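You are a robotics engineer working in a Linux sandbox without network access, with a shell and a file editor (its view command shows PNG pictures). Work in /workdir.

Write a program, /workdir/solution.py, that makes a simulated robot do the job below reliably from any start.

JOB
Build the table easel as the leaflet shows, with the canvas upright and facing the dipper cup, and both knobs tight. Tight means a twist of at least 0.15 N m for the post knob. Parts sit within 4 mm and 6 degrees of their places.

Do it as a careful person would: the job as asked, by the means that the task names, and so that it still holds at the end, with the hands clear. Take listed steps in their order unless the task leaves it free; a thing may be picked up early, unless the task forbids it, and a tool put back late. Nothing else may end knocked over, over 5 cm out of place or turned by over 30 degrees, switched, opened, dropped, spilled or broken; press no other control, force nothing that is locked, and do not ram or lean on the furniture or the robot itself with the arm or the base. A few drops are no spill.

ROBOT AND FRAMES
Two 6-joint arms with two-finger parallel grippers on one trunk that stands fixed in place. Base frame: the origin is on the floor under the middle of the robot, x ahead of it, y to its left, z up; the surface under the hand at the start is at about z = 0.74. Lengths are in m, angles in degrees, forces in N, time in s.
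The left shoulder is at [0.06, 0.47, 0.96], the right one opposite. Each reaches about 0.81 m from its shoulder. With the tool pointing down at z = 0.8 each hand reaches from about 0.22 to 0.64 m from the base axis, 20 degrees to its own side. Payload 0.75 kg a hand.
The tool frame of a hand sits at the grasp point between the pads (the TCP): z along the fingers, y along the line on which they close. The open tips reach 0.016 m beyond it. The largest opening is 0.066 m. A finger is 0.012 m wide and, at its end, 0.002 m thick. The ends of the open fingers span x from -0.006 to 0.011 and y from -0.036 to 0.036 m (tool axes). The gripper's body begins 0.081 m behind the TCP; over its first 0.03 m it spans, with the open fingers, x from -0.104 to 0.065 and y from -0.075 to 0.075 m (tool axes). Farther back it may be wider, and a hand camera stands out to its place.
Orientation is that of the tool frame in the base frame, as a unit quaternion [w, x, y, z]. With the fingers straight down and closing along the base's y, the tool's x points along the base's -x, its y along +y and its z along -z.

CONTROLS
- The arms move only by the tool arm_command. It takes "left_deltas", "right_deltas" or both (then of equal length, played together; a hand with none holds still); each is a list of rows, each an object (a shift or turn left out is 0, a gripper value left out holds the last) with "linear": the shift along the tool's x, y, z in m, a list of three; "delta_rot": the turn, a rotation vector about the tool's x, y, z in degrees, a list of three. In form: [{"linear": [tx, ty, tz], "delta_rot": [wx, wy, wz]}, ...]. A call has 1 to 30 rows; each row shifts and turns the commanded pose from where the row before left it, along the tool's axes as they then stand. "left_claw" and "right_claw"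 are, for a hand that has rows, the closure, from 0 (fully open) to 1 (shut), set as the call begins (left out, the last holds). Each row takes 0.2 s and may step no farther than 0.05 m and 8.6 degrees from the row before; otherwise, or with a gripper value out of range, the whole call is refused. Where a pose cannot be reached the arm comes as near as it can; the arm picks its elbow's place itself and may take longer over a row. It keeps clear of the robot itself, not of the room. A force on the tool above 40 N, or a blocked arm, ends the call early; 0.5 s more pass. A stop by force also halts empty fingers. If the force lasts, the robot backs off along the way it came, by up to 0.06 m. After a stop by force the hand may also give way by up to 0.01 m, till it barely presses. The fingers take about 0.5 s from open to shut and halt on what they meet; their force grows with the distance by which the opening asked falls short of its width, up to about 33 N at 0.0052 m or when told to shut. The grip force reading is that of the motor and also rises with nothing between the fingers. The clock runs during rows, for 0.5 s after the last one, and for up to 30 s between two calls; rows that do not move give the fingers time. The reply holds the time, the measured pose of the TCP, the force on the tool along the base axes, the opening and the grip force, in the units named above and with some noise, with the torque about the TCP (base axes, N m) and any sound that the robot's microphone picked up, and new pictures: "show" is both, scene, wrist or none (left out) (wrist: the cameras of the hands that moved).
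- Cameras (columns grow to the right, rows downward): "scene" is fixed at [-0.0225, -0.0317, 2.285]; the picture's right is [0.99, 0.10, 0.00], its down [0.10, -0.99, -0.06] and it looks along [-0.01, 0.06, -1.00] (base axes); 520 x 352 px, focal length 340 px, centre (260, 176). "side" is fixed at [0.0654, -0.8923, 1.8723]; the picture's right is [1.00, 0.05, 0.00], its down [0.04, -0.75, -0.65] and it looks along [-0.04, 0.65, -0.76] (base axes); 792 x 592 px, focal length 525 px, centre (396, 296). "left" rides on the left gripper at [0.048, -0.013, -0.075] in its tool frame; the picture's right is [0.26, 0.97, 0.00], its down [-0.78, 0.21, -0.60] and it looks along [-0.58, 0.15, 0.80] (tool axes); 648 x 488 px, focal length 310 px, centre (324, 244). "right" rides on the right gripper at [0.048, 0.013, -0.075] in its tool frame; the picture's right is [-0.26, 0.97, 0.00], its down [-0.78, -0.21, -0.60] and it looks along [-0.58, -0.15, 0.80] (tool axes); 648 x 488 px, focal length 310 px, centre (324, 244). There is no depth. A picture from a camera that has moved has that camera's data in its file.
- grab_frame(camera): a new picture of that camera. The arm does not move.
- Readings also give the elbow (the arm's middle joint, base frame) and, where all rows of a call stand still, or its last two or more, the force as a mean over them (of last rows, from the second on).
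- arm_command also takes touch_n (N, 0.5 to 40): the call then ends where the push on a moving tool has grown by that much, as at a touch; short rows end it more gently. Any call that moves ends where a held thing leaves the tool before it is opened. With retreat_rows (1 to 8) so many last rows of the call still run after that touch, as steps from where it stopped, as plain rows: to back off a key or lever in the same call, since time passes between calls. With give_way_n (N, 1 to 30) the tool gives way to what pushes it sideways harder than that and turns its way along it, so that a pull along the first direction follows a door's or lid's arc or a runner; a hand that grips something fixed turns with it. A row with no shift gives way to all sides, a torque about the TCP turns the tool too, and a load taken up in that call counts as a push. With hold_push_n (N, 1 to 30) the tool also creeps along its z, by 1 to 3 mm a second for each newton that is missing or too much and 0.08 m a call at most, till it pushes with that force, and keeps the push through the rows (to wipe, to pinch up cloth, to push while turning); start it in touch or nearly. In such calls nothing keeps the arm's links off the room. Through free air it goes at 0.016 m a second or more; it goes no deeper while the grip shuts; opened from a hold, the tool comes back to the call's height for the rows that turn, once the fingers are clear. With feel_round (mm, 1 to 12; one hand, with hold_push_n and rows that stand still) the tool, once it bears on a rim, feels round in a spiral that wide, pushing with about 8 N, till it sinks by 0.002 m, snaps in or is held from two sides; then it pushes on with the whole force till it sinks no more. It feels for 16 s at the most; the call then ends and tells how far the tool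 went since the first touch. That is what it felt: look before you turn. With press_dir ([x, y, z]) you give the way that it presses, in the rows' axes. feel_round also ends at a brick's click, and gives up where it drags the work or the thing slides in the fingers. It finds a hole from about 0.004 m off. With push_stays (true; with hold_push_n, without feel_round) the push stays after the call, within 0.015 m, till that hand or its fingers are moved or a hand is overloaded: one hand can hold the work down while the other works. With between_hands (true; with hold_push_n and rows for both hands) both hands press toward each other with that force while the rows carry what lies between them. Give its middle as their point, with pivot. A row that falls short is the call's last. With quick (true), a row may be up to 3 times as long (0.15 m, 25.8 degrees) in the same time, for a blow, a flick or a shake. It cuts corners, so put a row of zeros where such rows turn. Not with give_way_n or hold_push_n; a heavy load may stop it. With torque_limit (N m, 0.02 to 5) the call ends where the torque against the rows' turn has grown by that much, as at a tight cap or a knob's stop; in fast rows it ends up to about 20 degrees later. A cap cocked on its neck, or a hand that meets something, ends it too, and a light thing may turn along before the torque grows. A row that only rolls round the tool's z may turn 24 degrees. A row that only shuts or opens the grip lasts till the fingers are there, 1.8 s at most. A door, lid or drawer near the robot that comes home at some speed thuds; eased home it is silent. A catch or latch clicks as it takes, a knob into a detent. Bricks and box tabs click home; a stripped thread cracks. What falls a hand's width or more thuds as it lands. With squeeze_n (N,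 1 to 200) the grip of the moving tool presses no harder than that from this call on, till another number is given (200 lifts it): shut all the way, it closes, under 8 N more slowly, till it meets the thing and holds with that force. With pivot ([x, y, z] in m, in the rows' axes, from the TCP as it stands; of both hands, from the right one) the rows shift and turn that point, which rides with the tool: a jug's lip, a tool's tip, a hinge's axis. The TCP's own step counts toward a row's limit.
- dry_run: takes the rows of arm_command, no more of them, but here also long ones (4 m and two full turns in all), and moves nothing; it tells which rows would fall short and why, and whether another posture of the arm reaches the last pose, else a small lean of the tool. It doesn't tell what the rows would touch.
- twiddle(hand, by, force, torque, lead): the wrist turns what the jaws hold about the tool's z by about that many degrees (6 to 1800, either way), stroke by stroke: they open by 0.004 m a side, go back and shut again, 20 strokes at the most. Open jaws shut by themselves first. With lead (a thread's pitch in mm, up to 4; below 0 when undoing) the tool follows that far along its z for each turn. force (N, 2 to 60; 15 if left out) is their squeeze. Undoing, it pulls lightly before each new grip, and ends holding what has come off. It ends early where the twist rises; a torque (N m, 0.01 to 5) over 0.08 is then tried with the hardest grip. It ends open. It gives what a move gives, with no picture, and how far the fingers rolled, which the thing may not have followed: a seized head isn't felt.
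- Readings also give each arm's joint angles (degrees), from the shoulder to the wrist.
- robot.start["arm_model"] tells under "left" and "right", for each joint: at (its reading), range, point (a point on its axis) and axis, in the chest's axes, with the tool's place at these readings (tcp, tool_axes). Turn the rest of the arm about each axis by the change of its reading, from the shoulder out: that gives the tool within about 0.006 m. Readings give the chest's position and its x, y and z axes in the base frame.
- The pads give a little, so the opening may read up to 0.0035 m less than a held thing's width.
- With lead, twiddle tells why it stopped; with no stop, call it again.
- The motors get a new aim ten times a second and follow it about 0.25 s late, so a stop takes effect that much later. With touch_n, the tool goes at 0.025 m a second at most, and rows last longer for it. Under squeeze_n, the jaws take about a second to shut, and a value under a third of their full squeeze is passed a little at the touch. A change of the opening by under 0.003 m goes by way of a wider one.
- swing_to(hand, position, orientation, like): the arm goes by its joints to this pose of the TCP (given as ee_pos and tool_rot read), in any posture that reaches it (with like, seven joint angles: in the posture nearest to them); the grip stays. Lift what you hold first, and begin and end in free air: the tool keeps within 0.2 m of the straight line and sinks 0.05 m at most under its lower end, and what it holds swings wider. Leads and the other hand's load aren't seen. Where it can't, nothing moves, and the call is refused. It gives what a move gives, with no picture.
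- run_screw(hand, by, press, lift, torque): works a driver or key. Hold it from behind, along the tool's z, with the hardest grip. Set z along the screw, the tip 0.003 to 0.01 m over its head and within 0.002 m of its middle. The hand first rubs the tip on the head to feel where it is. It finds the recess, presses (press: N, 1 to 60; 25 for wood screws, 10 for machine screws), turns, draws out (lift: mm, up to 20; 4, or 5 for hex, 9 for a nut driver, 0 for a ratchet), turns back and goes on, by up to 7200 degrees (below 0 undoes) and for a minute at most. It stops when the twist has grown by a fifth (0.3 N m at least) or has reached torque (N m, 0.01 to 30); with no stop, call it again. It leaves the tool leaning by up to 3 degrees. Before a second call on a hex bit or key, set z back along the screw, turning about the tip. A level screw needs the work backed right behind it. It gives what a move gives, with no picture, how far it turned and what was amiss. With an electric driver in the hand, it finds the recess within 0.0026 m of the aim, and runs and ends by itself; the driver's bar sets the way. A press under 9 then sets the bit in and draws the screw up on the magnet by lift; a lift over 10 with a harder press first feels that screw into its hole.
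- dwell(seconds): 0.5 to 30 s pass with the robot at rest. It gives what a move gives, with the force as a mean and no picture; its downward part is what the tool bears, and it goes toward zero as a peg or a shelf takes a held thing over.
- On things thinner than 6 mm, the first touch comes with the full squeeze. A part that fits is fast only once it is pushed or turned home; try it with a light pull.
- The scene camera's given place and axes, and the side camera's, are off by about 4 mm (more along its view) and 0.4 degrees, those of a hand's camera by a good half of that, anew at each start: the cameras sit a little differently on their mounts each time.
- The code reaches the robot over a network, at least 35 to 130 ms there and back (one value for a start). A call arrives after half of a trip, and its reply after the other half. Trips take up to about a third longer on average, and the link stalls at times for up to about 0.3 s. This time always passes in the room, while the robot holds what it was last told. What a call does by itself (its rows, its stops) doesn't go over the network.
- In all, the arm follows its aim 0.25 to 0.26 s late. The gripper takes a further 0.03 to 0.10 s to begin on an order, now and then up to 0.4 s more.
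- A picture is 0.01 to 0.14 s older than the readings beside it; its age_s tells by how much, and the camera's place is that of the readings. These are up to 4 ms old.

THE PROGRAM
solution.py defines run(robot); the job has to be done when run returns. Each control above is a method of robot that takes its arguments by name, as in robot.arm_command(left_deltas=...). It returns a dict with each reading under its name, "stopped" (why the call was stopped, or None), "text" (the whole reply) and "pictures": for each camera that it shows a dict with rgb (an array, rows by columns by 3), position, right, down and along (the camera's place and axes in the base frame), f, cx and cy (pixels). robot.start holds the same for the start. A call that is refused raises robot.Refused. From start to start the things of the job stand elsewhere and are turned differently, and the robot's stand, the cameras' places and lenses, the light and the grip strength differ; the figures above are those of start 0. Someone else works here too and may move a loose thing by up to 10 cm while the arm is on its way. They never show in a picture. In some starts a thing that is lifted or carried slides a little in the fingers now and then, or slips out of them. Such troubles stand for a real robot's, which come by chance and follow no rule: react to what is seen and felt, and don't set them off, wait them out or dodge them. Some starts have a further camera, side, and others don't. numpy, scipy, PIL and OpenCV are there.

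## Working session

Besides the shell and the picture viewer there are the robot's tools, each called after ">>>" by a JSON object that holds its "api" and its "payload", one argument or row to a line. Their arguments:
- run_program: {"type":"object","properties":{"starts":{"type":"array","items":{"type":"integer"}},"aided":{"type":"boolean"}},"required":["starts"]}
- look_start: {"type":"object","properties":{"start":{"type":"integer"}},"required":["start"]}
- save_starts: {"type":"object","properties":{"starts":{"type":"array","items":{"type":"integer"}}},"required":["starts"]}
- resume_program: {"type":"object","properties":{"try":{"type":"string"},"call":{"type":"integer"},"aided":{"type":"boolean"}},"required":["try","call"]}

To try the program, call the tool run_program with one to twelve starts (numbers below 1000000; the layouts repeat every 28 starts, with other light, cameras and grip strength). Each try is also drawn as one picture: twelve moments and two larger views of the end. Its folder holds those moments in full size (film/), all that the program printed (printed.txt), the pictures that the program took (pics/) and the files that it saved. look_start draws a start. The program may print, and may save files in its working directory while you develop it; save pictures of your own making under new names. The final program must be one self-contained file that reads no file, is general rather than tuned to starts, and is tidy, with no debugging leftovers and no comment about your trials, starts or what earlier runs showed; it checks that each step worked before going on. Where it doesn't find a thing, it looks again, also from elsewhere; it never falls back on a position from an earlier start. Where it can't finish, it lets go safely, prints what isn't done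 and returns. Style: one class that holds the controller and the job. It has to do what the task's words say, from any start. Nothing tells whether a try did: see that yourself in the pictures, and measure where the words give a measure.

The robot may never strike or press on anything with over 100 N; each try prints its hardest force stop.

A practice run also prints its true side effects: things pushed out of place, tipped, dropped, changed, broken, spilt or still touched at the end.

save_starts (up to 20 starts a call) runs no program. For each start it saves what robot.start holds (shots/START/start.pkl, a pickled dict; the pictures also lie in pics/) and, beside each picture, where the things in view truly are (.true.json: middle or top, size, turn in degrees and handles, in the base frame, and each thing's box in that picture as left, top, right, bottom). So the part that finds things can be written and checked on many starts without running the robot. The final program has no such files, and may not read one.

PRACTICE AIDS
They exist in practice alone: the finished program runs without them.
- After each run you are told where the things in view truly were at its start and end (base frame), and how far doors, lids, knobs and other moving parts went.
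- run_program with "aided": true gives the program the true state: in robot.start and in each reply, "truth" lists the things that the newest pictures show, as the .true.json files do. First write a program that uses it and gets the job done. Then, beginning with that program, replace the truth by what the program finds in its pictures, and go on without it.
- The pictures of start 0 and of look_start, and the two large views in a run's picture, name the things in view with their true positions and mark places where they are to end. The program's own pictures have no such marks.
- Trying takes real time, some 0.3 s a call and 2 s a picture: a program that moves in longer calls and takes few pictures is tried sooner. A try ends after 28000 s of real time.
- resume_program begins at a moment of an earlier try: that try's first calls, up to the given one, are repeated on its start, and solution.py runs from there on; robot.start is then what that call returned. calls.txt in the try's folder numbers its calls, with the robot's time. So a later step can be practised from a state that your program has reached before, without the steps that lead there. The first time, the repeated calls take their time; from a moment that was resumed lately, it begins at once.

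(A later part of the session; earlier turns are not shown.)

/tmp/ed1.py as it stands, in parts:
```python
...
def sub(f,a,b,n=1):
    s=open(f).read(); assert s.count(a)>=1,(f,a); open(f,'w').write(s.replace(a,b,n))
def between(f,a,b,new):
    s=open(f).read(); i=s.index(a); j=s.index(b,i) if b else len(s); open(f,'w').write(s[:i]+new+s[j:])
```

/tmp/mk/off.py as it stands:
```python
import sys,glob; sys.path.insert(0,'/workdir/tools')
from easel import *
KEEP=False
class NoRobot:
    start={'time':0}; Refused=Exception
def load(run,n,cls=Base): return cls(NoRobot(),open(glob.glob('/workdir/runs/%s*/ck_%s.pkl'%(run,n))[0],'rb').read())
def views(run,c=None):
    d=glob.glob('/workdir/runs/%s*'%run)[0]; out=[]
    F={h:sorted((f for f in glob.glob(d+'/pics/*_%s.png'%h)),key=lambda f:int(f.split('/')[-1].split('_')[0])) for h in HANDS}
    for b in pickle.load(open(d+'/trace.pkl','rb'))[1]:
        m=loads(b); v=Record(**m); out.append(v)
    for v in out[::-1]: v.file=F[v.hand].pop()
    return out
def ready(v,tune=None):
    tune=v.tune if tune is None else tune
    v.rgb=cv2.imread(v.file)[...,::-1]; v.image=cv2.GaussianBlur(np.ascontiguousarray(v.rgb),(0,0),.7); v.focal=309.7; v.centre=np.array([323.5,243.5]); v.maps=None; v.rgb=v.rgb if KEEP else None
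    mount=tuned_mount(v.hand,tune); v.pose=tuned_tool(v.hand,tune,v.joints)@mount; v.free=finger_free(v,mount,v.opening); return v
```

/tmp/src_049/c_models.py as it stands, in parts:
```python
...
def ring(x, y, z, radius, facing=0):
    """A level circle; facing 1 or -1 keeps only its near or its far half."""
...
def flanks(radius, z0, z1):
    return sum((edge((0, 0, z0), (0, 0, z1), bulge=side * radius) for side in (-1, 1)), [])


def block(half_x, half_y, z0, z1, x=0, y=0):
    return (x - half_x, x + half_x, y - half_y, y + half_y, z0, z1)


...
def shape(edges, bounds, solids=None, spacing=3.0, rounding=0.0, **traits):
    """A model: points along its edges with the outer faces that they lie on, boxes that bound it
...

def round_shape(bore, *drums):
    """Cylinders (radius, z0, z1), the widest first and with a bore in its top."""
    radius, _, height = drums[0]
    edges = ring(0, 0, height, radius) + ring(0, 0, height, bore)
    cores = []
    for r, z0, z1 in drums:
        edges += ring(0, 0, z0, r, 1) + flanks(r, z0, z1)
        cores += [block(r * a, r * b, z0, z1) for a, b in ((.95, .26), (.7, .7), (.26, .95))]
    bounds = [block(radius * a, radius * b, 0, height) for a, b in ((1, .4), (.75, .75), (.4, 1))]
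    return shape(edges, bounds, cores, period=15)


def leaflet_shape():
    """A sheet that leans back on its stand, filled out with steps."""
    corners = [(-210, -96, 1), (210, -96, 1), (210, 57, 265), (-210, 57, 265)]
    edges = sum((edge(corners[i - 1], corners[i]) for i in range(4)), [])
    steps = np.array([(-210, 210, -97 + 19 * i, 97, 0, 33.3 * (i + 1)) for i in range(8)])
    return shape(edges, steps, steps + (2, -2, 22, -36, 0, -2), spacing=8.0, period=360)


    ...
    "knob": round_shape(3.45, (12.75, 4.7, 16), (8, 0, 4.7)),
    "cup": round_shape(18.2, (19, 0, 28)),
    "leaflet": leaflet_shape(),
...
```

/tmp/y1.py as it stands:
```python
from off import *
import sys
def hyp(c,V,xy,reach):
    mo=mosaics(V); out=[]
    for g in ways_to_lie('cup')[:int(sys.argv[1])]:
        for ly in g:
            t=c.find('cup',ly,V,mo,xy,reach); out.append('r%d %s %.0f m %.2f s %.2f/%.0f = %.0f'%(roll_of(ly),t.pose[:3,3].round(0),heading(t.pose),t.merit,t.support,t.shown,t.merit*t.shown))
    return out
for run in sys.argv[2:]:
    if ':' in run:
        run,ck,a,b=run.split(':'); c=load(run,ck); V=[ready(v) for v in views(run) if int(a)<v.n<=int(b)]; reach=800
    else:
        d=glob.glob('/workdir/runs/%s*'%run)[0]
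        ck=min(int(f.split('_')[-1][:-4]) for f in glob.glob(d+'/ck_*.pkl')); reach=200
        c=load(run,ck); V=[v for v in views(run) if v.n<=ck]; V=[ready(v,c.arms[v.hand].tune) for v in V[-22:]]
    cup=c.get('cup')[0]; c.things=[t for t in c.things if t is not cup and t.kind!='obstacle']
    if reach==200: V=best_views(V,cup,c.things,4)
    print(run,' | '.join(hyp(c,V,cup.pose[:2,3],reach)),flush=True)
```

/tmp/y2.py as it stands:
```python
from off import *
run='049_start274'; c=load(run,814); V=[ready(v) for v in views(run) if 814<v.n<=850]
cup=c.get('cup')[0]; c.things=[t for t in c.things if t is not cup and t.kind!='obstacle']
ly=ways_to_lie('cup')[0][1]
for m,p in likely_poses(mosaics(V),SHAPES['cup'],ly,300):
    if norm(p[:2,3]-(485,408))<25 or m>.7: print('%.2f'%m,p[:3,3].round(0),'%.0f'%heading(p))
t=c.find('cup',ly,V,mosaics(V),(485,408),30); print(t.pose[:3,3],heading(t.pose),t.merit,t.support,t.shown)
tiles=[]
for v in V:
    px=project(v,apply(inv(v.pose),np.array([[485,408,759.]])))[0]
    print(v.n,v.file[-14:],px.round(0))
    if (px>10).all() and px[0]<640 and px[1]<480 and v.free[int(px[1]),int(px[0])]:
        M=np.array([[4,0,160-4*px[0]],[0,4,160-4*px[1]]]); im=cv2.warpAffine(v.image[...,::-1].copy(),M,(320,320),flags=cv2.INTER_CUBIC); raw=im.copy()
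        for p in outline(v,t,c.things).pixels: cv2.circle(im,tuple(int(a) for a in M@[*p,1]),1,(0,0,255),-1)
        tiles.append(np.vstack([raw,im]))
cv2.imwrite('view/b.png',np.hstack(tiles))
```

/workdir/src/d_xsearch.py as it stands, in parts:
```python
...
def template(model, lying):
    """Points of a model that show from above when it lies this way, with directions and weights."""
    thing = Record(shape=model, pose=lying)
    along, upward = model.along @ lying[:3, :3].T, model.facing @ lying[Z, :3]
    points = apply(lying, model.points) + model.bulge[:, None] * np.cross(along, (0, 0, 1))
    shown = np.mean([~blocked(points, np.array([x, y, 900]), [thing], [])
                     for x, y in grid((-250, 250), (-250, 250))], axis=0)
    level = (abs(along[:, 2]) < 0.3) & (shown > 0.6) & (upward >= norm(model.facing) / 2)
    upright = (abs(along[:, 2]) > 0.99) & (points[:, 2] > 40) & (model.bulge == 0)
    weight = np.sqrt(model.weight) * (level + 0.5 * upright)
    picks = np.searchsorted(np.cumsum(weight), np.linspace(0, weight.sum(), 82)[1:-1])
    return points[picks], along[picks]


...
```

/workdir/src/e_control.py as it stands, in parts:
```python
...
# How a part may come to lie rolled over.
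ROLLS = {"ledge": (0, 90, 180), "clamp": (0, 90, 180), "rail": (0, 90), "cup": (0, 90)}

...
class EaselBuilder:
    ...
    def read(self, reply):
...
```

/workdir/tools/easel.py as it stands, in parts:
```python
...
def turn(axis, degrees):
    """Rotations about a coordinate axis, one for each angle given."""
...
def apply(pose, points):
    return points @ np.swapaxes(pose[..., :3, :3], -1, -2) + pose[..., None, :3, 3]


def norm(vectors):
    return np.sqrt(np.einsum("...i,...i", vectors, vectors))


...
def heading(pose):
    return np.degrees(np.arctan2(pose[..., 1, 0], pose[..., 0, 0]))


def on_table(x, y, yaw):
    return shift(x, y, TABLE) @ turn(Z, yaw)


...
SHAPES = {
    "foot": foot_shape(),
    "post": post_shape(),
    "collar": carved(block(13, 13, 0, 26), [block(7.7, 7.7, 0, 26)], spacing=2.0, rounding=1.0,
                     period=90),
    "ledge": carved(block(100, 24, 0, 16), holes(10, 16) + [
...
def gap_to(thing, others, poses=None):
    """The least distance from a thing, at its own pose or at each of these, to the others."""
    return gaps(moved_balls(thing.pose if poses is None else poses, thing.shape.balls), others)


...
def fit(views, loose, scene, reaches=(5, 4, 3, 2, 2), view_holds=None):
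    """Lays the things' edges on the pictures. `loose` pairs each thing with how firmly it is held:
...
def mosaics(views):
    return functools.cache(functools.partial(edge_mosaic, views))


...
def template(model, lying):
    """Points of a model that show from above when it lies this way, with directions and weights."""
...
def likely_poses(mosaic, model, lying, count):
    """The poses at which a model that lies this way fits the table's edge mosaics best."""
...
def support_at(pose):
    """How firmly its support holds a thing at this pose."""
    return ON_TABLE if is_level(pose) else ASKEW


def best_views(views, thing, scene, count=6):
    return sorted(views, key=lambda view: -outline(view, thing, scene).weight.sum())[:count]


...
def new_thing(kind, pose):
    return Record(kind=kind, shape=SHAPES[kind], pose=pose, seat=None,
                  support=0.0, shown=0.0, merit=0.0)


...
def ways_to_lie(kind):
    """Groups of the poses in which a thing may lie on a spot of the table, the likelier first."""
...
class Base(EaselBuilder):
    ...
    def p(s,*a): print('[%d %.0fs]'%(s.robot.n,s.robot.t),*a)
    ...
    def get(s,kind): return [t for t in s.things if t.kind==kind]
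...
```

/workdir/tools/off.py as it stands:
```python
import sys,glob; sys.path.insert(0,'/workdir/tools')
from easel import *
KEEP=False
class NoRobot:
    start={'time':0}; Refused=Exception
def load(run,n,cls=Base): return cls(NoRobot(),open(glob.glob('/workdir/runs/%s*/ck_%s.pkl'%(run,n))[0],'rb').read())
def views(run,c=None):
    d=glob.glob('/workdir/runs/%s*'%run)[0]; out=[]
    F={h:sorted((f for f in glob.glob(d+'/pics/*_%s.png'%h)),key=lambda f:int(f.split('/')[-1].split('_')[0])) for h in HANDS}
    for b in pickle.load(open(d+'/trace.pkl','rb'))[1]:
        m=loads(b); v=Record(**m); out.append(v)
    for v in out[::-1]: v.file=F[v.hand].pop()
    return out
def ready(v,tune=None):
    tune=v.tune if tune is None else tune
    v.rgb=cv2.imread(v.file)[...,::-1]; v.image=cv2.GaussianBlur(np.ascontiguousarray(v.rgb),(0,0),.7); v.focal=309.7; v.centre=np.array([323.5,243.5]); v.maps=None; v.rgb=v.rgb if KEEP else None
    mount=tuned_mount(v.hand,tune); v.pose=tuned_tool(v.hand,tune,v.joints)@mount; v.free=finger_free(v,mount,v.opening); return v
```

View /workdir/view/b.png

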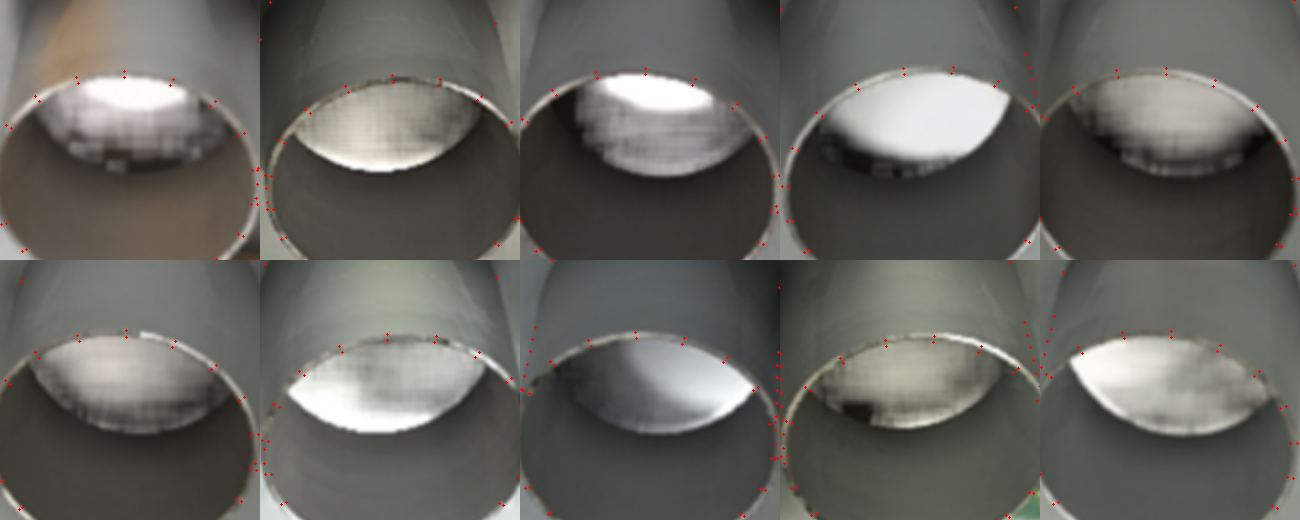

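```bash
cd /workdir; python3 - <<'EOF'
exec(open('/tmp/ed1.py').read())
between('src/c_models.py','def round_shape(','def leaflet_shape','''def round_shape(edges, solids, radius, height):
    bounds = [block(radius * a, radius * b, 0, height) for a, b in ((1, .4), (.75, .75), (.4, 1))]
    return shape(edges, bounds, solids, period=15)


def knob_shape():
    edges, cores = ring(0, 0, 16, 12.75) + ring(0, 0, 16, 3.45), []
    for r, z0, z1 in ((12.75, 4.7, 16), (8, 0, 4.7)):
        edges += ring(0, 0, z0, r, 1) + flanks(r, z0, z1)
        cores += [block(r * a, r * b, z0, z1) for a, b in ((.95, .26), (.7, .7), (.26, .95))]
    return round_shape(edges, cores, 12.75, 16)


def cup_shape():
    """Hollow, so that its floor shows from the open end alone."""
    rings = ring(0, 0, 28, 19) + ring(0, 0, 28, 18.2) + ring(0, 0, 2, 18) + ring(0, 0, 0, 19)
    circle = 18.35 * turn(Z, np.arange(0, 360, 1.5))[:, :2, X]
    wall = [block(0.28, 0.28, 0, 28, x, y) for x, y in circle]
    floor = [block(x, y, 0, 2) for x, y in circle[1:60]]
    return round_shape(rings + flanks(19, 0, 28), wall + floor, 19, 28)


''')
sub('src/d_xsearch.py','level = (abs(along[:, 2]) < 0.3) & (shown > 0.6) & (upward >= norm(model.facing) / 2)','level = (abs(along[:, 2]) < 0.8) & (shown > 0.6) & ~model.facing.any(1)')
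sub('src/d_xsearch.py','''    along, upward = model.along @ lying[:3, :3].T, model.facing @ lying[Z, :3]
''','''    along = model.along @ lying[:3, :3].T
''')
sub('src/e_control.py','''"rail": (0, 90), "cup": (0, 90)}''','''"rail": (0, 90), "cup": (0, 90, 180)}''')
EOF
./mk.py; sed -i 's/or m>.7/or m>.62/' /tmp/y2.py; ./py /tmp/y2.py | grep -v png | tail -42 | tr '\n' ';'; ./py /tmp/y1.py 1 049_start274:814:814:850 049_start247:736:736:753 $(ls runs | grep -E '^04[3459]_start') | sed 's/\[[^]]*\] -\?[0-9]* //g'
```

```text
Traceback (most recent call last):
  File "/tmp/y2.py", line 1, in <module>
    from off import *
  File "/workdir/tools/off.py", line 2, in <module>
    from easel import *
  File "/workdir/tools/easel.py", line 385, in <module>
    "knob": round_shape(3.45, (12.75, 4.7, 16), (8, 0, 4.7)),
            ~~~~~~~~~~~^^^^^^^^^^^^^^^^^^^^^^^^^^^^^^^^^^^^^
TypeError: round_shape() missing 1 required positional argument: 'height'
Traceback (most recent call last):
  File "/tmp/y1.py", line 1, in <module>
    from off import *
  File "/workdir/tools/off.py", line 2, in <module>
    from easel import *
  File "/workdir/tools/easel.py", line 385, in <module>
    "knob": round_shape(3.45, (12.75, 4.7, 16), (8, 0, 4.7)),
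            ~~~~~~~~~~~^^^^^^^^^^^^^^^^^^^^^^^^^^^^^^^^^^^^^
TypeError: round_shape() missing 1 required positional argument: 'height'
```

View /workdir/view/b.png

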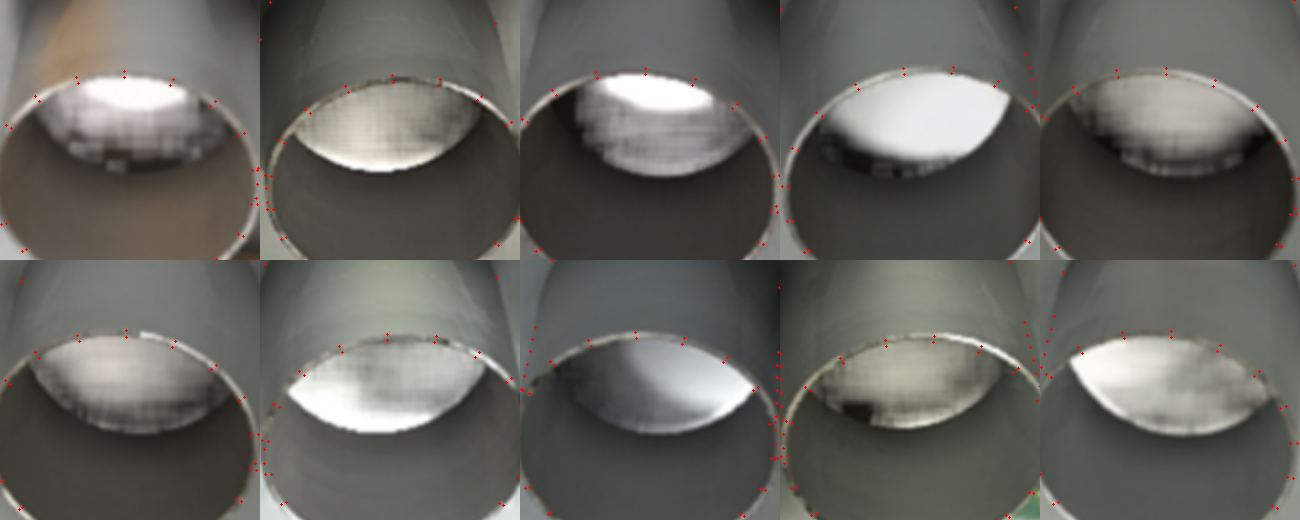

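```bash
cd /workdir; python3 - <<'EOF'
exec(open('/tmp/ed1.py').read())
sub('src/c_models.py','round_shape(3.45, (12.75, 4.7, 16), (8, 0, 4.7))','knob_shape()')
sub('src/c_models.py','round_shape(18.2, (19, 0, 28))','cup_shape()')
EOF
./mk.py; cp /tmp/solution_046.py solution.py; ./py /tmp/y2.py | grep -v png | tail -42 | tr '\n' ';'; ./py /tmp/y1.py 1 049_start274:814:814:850 049_start247:736:736:753 $(ls runs | grep -E '^04[59]_start') | sed 's/\[[^]]*\] -\?[0-9]* //g'
```

```text
0.73 [398.  84. 759.] 83;0.73 [ 786. -310.  759.] -99;0.73 [ 760. -288.  759.] -99;0.72 [ 365. -626.  759.] 178;0.72 [569. 666. 759.] -4;0.72 [571. 666. 759.] -4;0.72 [ 556. -601.  759.] 119;0.72 [ 556. -669.  759.] 119;0.72 [557. 666. 759.] -4;0.71 [ 375. -556.  759.] 166;0.71 [422. -77. 759.] -87;0.70 [ 541. -638.  759.] 107;0.69 [721.  -9. 759.] -111;0.69 [ 550. -482.  759.] 0;0.69 [ 547. -650.  759.] 107;0.69 [344. -59. 759.] 95;0.68 [186. 561. 759.] -87;0.68 [326.  18. 759.] 83;0.68 [326.  28. 759.] 83;0.67 [478. -58. 759.] 83;0.67 [474. 700. 759.] 0;0.67 [678. 306. 759.] 0;0.67 [358. -45. 759.] -87;0.67 [ 227. -310.  759.] -4;0.67 [296. -23. 759.] -87;0.66 [618. 266. 759.] 83;0.66 [625. 230. 759.] 107;0.65 [493. 700. 759.] -4;0.65 [542. 700. 759.] 0;0.65 [625. 220. 759.] 107;0.65 [ 797. -372.  759.] -4;0.64 [525. 700. 759.] -4;0.64 [ 200. -331.  759.] 154;0.64 [270. 100. 759.] 83;0.64 [ 766. -256.  759.] -99;0.63 [675. 318. 759.] -4;0.63 [ 205. -332.  759.] -28;0.62 [ 449. -588.  759.] 107;0.62 [629. 208. 759.] 107;0.46 [487. 407. 759.] -158;0.45 [494. 393. 759.] 24;[494.17 384.11 757.8 ] -169.10410862998324 0.10000165332981782 0.4947964390657449 118.12750031035992;049_start274 r0 m 0.07 s 0.48/39 = 3 | r90 m 0.08 s 0.31/28 = 2 | r180 m 0.06 s 0.34/140 = 9
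049_start247 r0 m 0.49 s 0.90/164 = 81 | r90 m 0.06 s 0.29/120 = 7 | r180 m 0.45 s 0.85/94 = 42
045_start235 r0 m 0.68 s 0.92/233 = 159 | r90 m 0.05 s 0.32/177 = 8 | r180 m 0.58 s 0.85/127 = 74
045_start236 r0 m 0.63 s 0.89/248 = 156 | r90 m 0.04 s 0.25/75 = 3 | r180 m 0.58 s 0.85/136 = 78
045_start237 r0 m 0.69 s 0.92/253 = 176 | r90 m 0.06 s 0.26/56 = 3 | r180 m 0.56 s 0.83/136 = 76
045_start238 r0 m 0.70 s 0.92/247 = 172 | r90 m 0.08 s 0.41/79 = 6 | r180 m 0.56 s 0.82/135 = 75
045_start239 r0 m 0.73 s 0.93/263 = 192 | r90 m 0.06 s 0.38/131 = 8 | r180 m 0.68 s 0.90/147 = 100
045_start240 r0 m 0.68 s 0.91/249 = 169 | r90 m 0.08 s 0.40/165 = 12 | r180 m 0.64 s 0.88/144 = 91
045_start241 r0 m 0.64 s 0.92/247 = 157 | r90 m 0.07 s 0.33/50 = 3 | r180 m 0.58 s 0.86/136 = 79
045_start242 r0 m 0.64 s 0.91/240 = 153 | r90 m 0.16 s 0.54/143 = 22 | r180 m 0.55 s 0.82/142 = 78
045_start244 r0 m 0.72 s 0.93/245 = 175 | r90 m 0.08 s 0.42/79 = 6 | r180 m 0.51 s 0.78/140 = 71
045_start245 r0 m 0.72 s 0.94/242 = 174 | r90 m 0.10 s 0.36/67 = 7 | r180 m 0.62 s 0.87/134 = 83
045_start246 r0 m 0.56 s 0.83/252 = 141 | r90 m 0.07 s 0.36/207 = 15 | r180 m 0.43 s 0.72/138 = 59
045_start250 r0 m 0.62 s 0.86/245 = 151 | r90 m 0.07 s 0.36/110 = 8 | r180 m 0.58 s 0.83/131 = 76
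049_start247 r0 m 0.68 s 0.92/245 = 167 | r90 m 0.12 s 0.49/122 = 15 | r180 m 0.64 s 0.89/137 = 87
049_start248 r0 m 0.60 s 0.88/247 = 149 | r90 m 0.03 s 0.24/47 = 1 | r180 m 0.57 s 0.85/140 = 80
049_start249 r0 m 0.60 s 0.85/239 = 145 | r90 m 0.04 s 0.28/78 = 3 | r180 m 0.54 s 0.81/125 = 68
049_start251 r0 m 0.65 s 0.89/245 = 159 | r90 m 0.23 s 0.54/35 = 8 | r180 m 0.58 s 0.83/128 = 74
049_start252 r0 m 0.62 s 0.87/251 = 157 | r90 m 0.07 s 0.35/114 = 8 | r180 m 0.52 s 0.79/127 = 67
049_start255 r0 m 0.71 s 0.93/240 = 171 | r90 m 0.07 s 0.36/55 = 4 | r180 m 0.68 s 0.91/129 = 88
049_start258 r0 m 0.71 s 0.92/249 = 177 | r90 m 0.07 s 0.36/20 = 1 | r180 m 0.64 s 0.87/134 = 85
049_start261 r0 m 0.71 s 0.93/255 = 181 | r90 m 0.07 s 0.36/186 = 12 | r180 m 0.58 s 0.83/141 = 82
049_start268 r0 m 0.67 s 0.90/255 = 172 | r90 m 0.05 s 0.32/68 = 3 | r180 m 0.66 s 0.89/142 = 93
049_start272 r0 m 0.69 s 0.91/245 = 170 | r90 m 0.09 s 0.43/85 = 7 | r180 m 0.56 s 0.82/134 = 75
049_start274 r0 m 0.67 s 0.91/243 = 162 | r90 m 0.06 s 0.35/90 = 6 | r180 m 0.62 s 0.87/141 = 88
049_start420 r0 m 0.61 s 0.85/252 = 153 | r90 m 0.07 s 0.36/119 = 9 | r180 m 0.59 s 0.84/127 = 75
```

View /workdir/view/b.png

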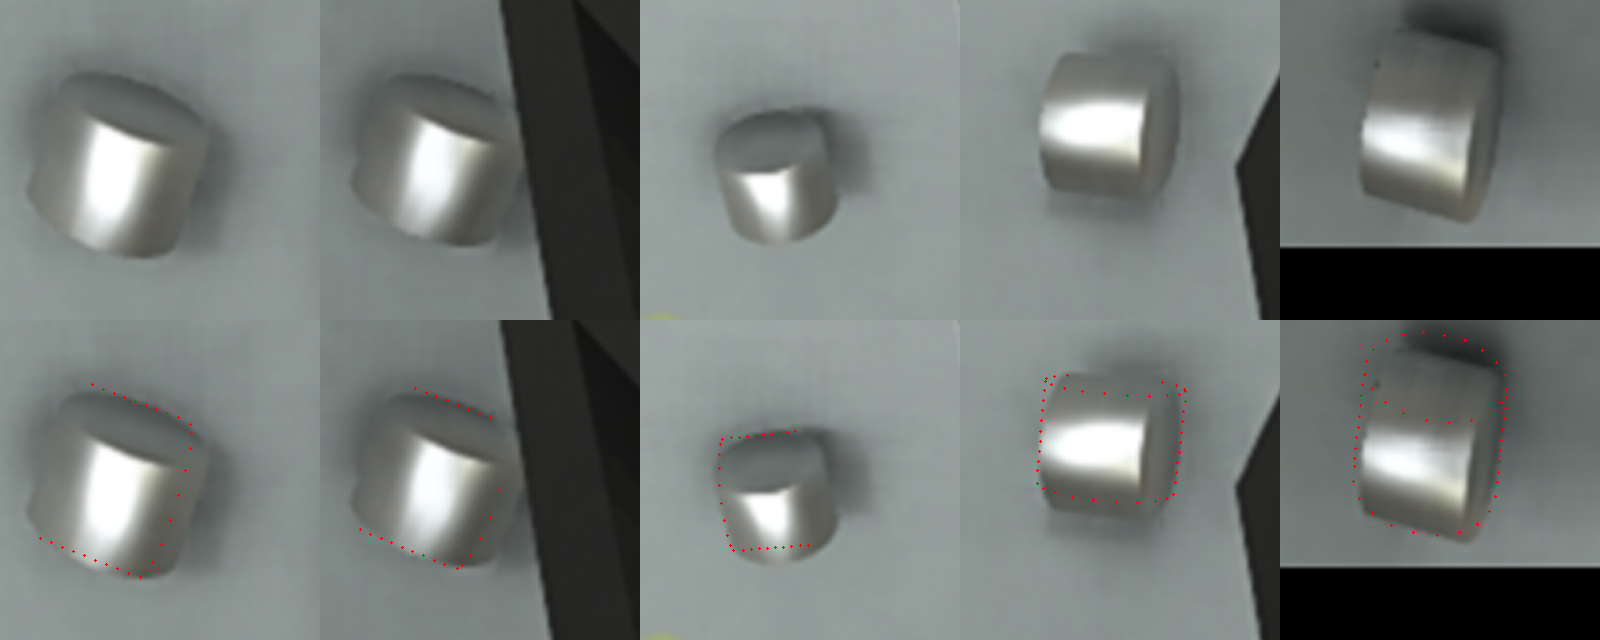

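```bash
cd /workdir; cat > /tmp/y4.py <<'EOF'
from off import *
import easel
run='049_start274'; c=load(run,814); V=[ready(v) for v in views(run) if 814<v.n<=850]
cup=c.get('cup')[0]; c.things=[t for t in c.things if t is not cup and t.kind!='obstacle']
ly=ways_to_lie('cup')[0][1]
P,A=template(SHAPES['cup'],ly); U,n=np.unique(P.round(0),axis=0,return_counts=True); print(len(U),[(tuple(u.astype(int).tolist()),int(k)) for u,k in zip(U,n)])
for yaw in range(0,360,30):
    t=new_thing('cup',on_table(485,410,yaw)@ly); W=best_views(V,t,c.things)
    fit(W,[(t,support_at(t.pose))],c.things,(5,4,3,2)); print(yaw,apply(t.pose,t.shape.middle[None]).round(1),'%.0f %.2f %.0f'%(heading(t.pose),t.support,t.shown))
mo=mosaics(V)
def rank(name,l,**k):
    L=[(m,p) for m,p in likely_poses(mo,SHAPES['cup'],l,3000) if p[0,3]>175 and gap_to(new_thing('cup',p),c.things)>-3]
    i=[k for k,(m,p) in enumerate(L) if norm(apply(p,SHAPES['cup'].middle[None])[0,:2]-(485,410))<12][0]
    print(name,'rank',i,'in fence',sum(abs(p[1,3])<460 for m,p in L[:i]),'m %.2f top %.2f'%(L[i][0],L[0][0]),apply(L[i][1],SHAPES['cup'].middle[None]).round(0),'%.0f'%heading(L[i][1]))
rank('upright',np.eye(4)); rank('side',ly)
for nf,zs in ((9,(0,)),(4,(0,)),(2,(0,))):
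  for lim in (45,63,81):
    a=np.radians(np.arange(-lim,lim+1,18)); 
    pts=[(19*np.sin(x),s*14,19+19*np.cos(x)) for x in a for s in (-1,1)]; al=[(1,0,0)]*len(pts)
    pts+=[(s*19,y,19) for s in (-1,1) for y in np.linspace(-11,11,nf)]; al+=[(0,1,0)]*2*nf
    easel.template=lambda m,l:(np.array(pts),np.array(al,float)); rank('nf %d lim %d'%(nf,lim),ly)
EOF
./py /tmp/y4.py
```

```text
12 [((-13, -14, 32), 7), ((-13, 14, 32), 6), ((-9, -14, 35), 6), ((-9, 14, 35), 7), ((-3, -14, 37), 7), ((-3, 14, 37), 7), ((3, -14, 37), 7), ((3, 14, 37), 6), ((9, -14, 35), 7), ((9, 14, 35), 7), ((13, -14, 32), 6), ((13, 14, 32), 7)]
0 [[488.9 409.9 756.9]] 1 0.23 186
30 [[484.4 406.5 765.7]] 27 0.41 139
60 [[484.4 408.9 758.2]] 58 0.26 135
90 [[486.8 411.6 761.4]] 90 0.32 128
120 [[484.7 410.2 762.3]] 118 0.39 135
150 [[484.4 408.5 757.7]] 149 0.21 139
180 [[490.  409.9 755.2]] -179 0.28 152
210 [[485.  408.2 762.6]] -152 0.36 129
240 [[483.6 408.9 759.3]] -121 0.25 147
270 [[486.9 411.7 760.9]] -90 0.34 176
300 [[484.6 410.  762.8]] -62 0.40 194
330 [[484.4 410.3 756.8]] -31 0.17 200
upright rank 0 in fence 0 m 0.50 top 0.50 [[488. 406. 754.]] 12
side rank 45 in fence 19 m 0.57 top 0.88 [[486. 402. 759.]] -158
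nf 9 lim 45 rank 2 in fence 1 m 0.54 top 0.55 [[490. 408. 759.]] -68
nf 9 lim 63 rank 7 in fence 3 m 0.48 top 0.55 [[488. 410. 759.]] -68
nf 9 lim 81 rank 5 in fence 3 m 0.45 top 0.53 [[490. 406. 759.]] 108
nf 4 lim 45 rank 4 in fence 2 m 0.50 top 0.62 [[492. 406. 759.]] -162
nf 4 lim 63 rank 20 in fence 11 m 0.43 top 0.62 [[494. 406. 759.]] 21
nf 4 lim 81 rank 38 in fence 14 m 0.38 top 0.59 [[490. 406. 759.]] 108
nf 2 lim 45 rank 24 in fence 10 m 0.48 top 0.69 [[492. 406. 759.]] -162
nf 2 lim 63 rank 77 in fence 36 m 0.39 top 0.67 [[494. 406. 759.]] 21
nf 2 lim 81 rank 100 in fence 49 m 0.36 top 0.64 [[486. 400. 759.]] 20
```

```bash
cd /workdir && ls && wc -l src/*.py solution.py && diff -r src /tmp/src_049 | head -150; cmp solution.py /tmp/solution_046.py && echo same
```

```text
exp
lg
mk.py
mkx.sh
pics
py
runs
shots
solution.py
src
st
start0
tools
va
view
vm
vm2
   111 src/a_geometry.py
   111 src/b_arm.py
   212 src/c_models.py
   194 src/d_vision.py
   121 src/d_xsearch.py
   513 src/e_control.py
   199 src/f_afind.py
   273 src/f_plan.py
   329 src/g_handle.py
    83 src/i_job.py
     3 src/z_main.py
  2137 solution.py
  4286 total
diff -r src/c_models.py /tmp/src_049/c_models.py
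119,126c119,124
< def round_shape(edges, solids, radius, height):
<     bounds = [block(radius * a, radius * b, 0, height) for a, b in ((1, .4), (.75, .75), (.4, 1))]
<     return shape(edges, bounds, solids, period=15)
< 
< 
< def knob_shape():
<     edges, cores = ring(0, 0, 16, 12.75) + ring(0, 0, 16, 3.45), []
<     for r, z0, z1 in ((12.75, 4.7, 16), (8, 0, 4.7)):
---
> def round_shape(bore, *drums):
>     """Cylinders (radius, z0, z1), the widest first and with a bore in its top."""
>     radius, _, height = drums[0]
>     edges = ring(0, 0, height, radius) + ring(0, 0, height, bore)
>     cores = []
>     for r, z0, z1 in drums:
129,138c127,128
<     return round_shape(edges, cores, 12.75, 16)
< 
< 
< def cup_shape():
<     """Hollow, so that its floor shows from the open end alone."""
<     rings = ring(0, 0, 28, 19) + ring(0, 0, 28, 18.2) + ring(0, 0, 2, 18) + ring(0, 0, 0, 19)
<     circle = 18.35 * turn(Z, np.arange(0, 360, 1.5))[:, :2, X]
<     wall = [block(0.28, 0.28, 0, 28, x, y) for x, y in circle]
<     floor = [block(x, y, 0, 2) for x, y in circle[1:60]]
<     return round_shape(rings + flanks(19, 0, 28), wall + floor, 19, 28)
---
>     bounds = [block(radius * a, radius * b, 0, height) for a, b in ((1, .4), (.75, .75), (.4, 1))]
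>     return shape(edges, bounds, cores, period=15)
163,164c153,154
<     "knob": knob_shape(),
<     "cup": cup_shape(),
---
>     "knob": round_shape(3.45, (12.75, 4.7, 16), (8, 0, 4.7)),
>     "cup": round_shape(18.2, (19, 0, 28)),
diff -r src/d_xsearch.py /tmp/src_049/d_xsearch.py
48,49c48
<     along = model.along @ lying[:3, :3].T
<     points = apply(lying, model.points) + model.bulge[:, None] * np.cross(along, (0, 0, 1))
---
>     points, along = apply(lying, model.points), model.along @ lying[:3, :3].T
52c51
<     level = (abs(along[:, 2]) < 0.8) & (shown > 0.6) & ~model.facing.any(1)
---
>     level = (abs(along[:, 2]) < 0.3) & (shown > 0.6) & ~model.facing.any(1) & (model.bulge == 0)
diff -r src/e_control.py /tmp/src_049/e_control.py
96c96
< ROLLS = {"ledge": (0, 90, 180), "clamp": (0, 90, 180), "rail": (0, 90), "cup": (0, 90, 180)}
---
> ROLLS = {"ledge": (0, 90, 180), "clamp": (0, 90, 180), "rail": (0, 90)}
diff -r src/i_job.py /tmp/src_049/i_job.py
9c9
<                     if part.kind in HOOKS and roll_of(part.pose):
---
>                     if roll_of(part.pose):
same
```

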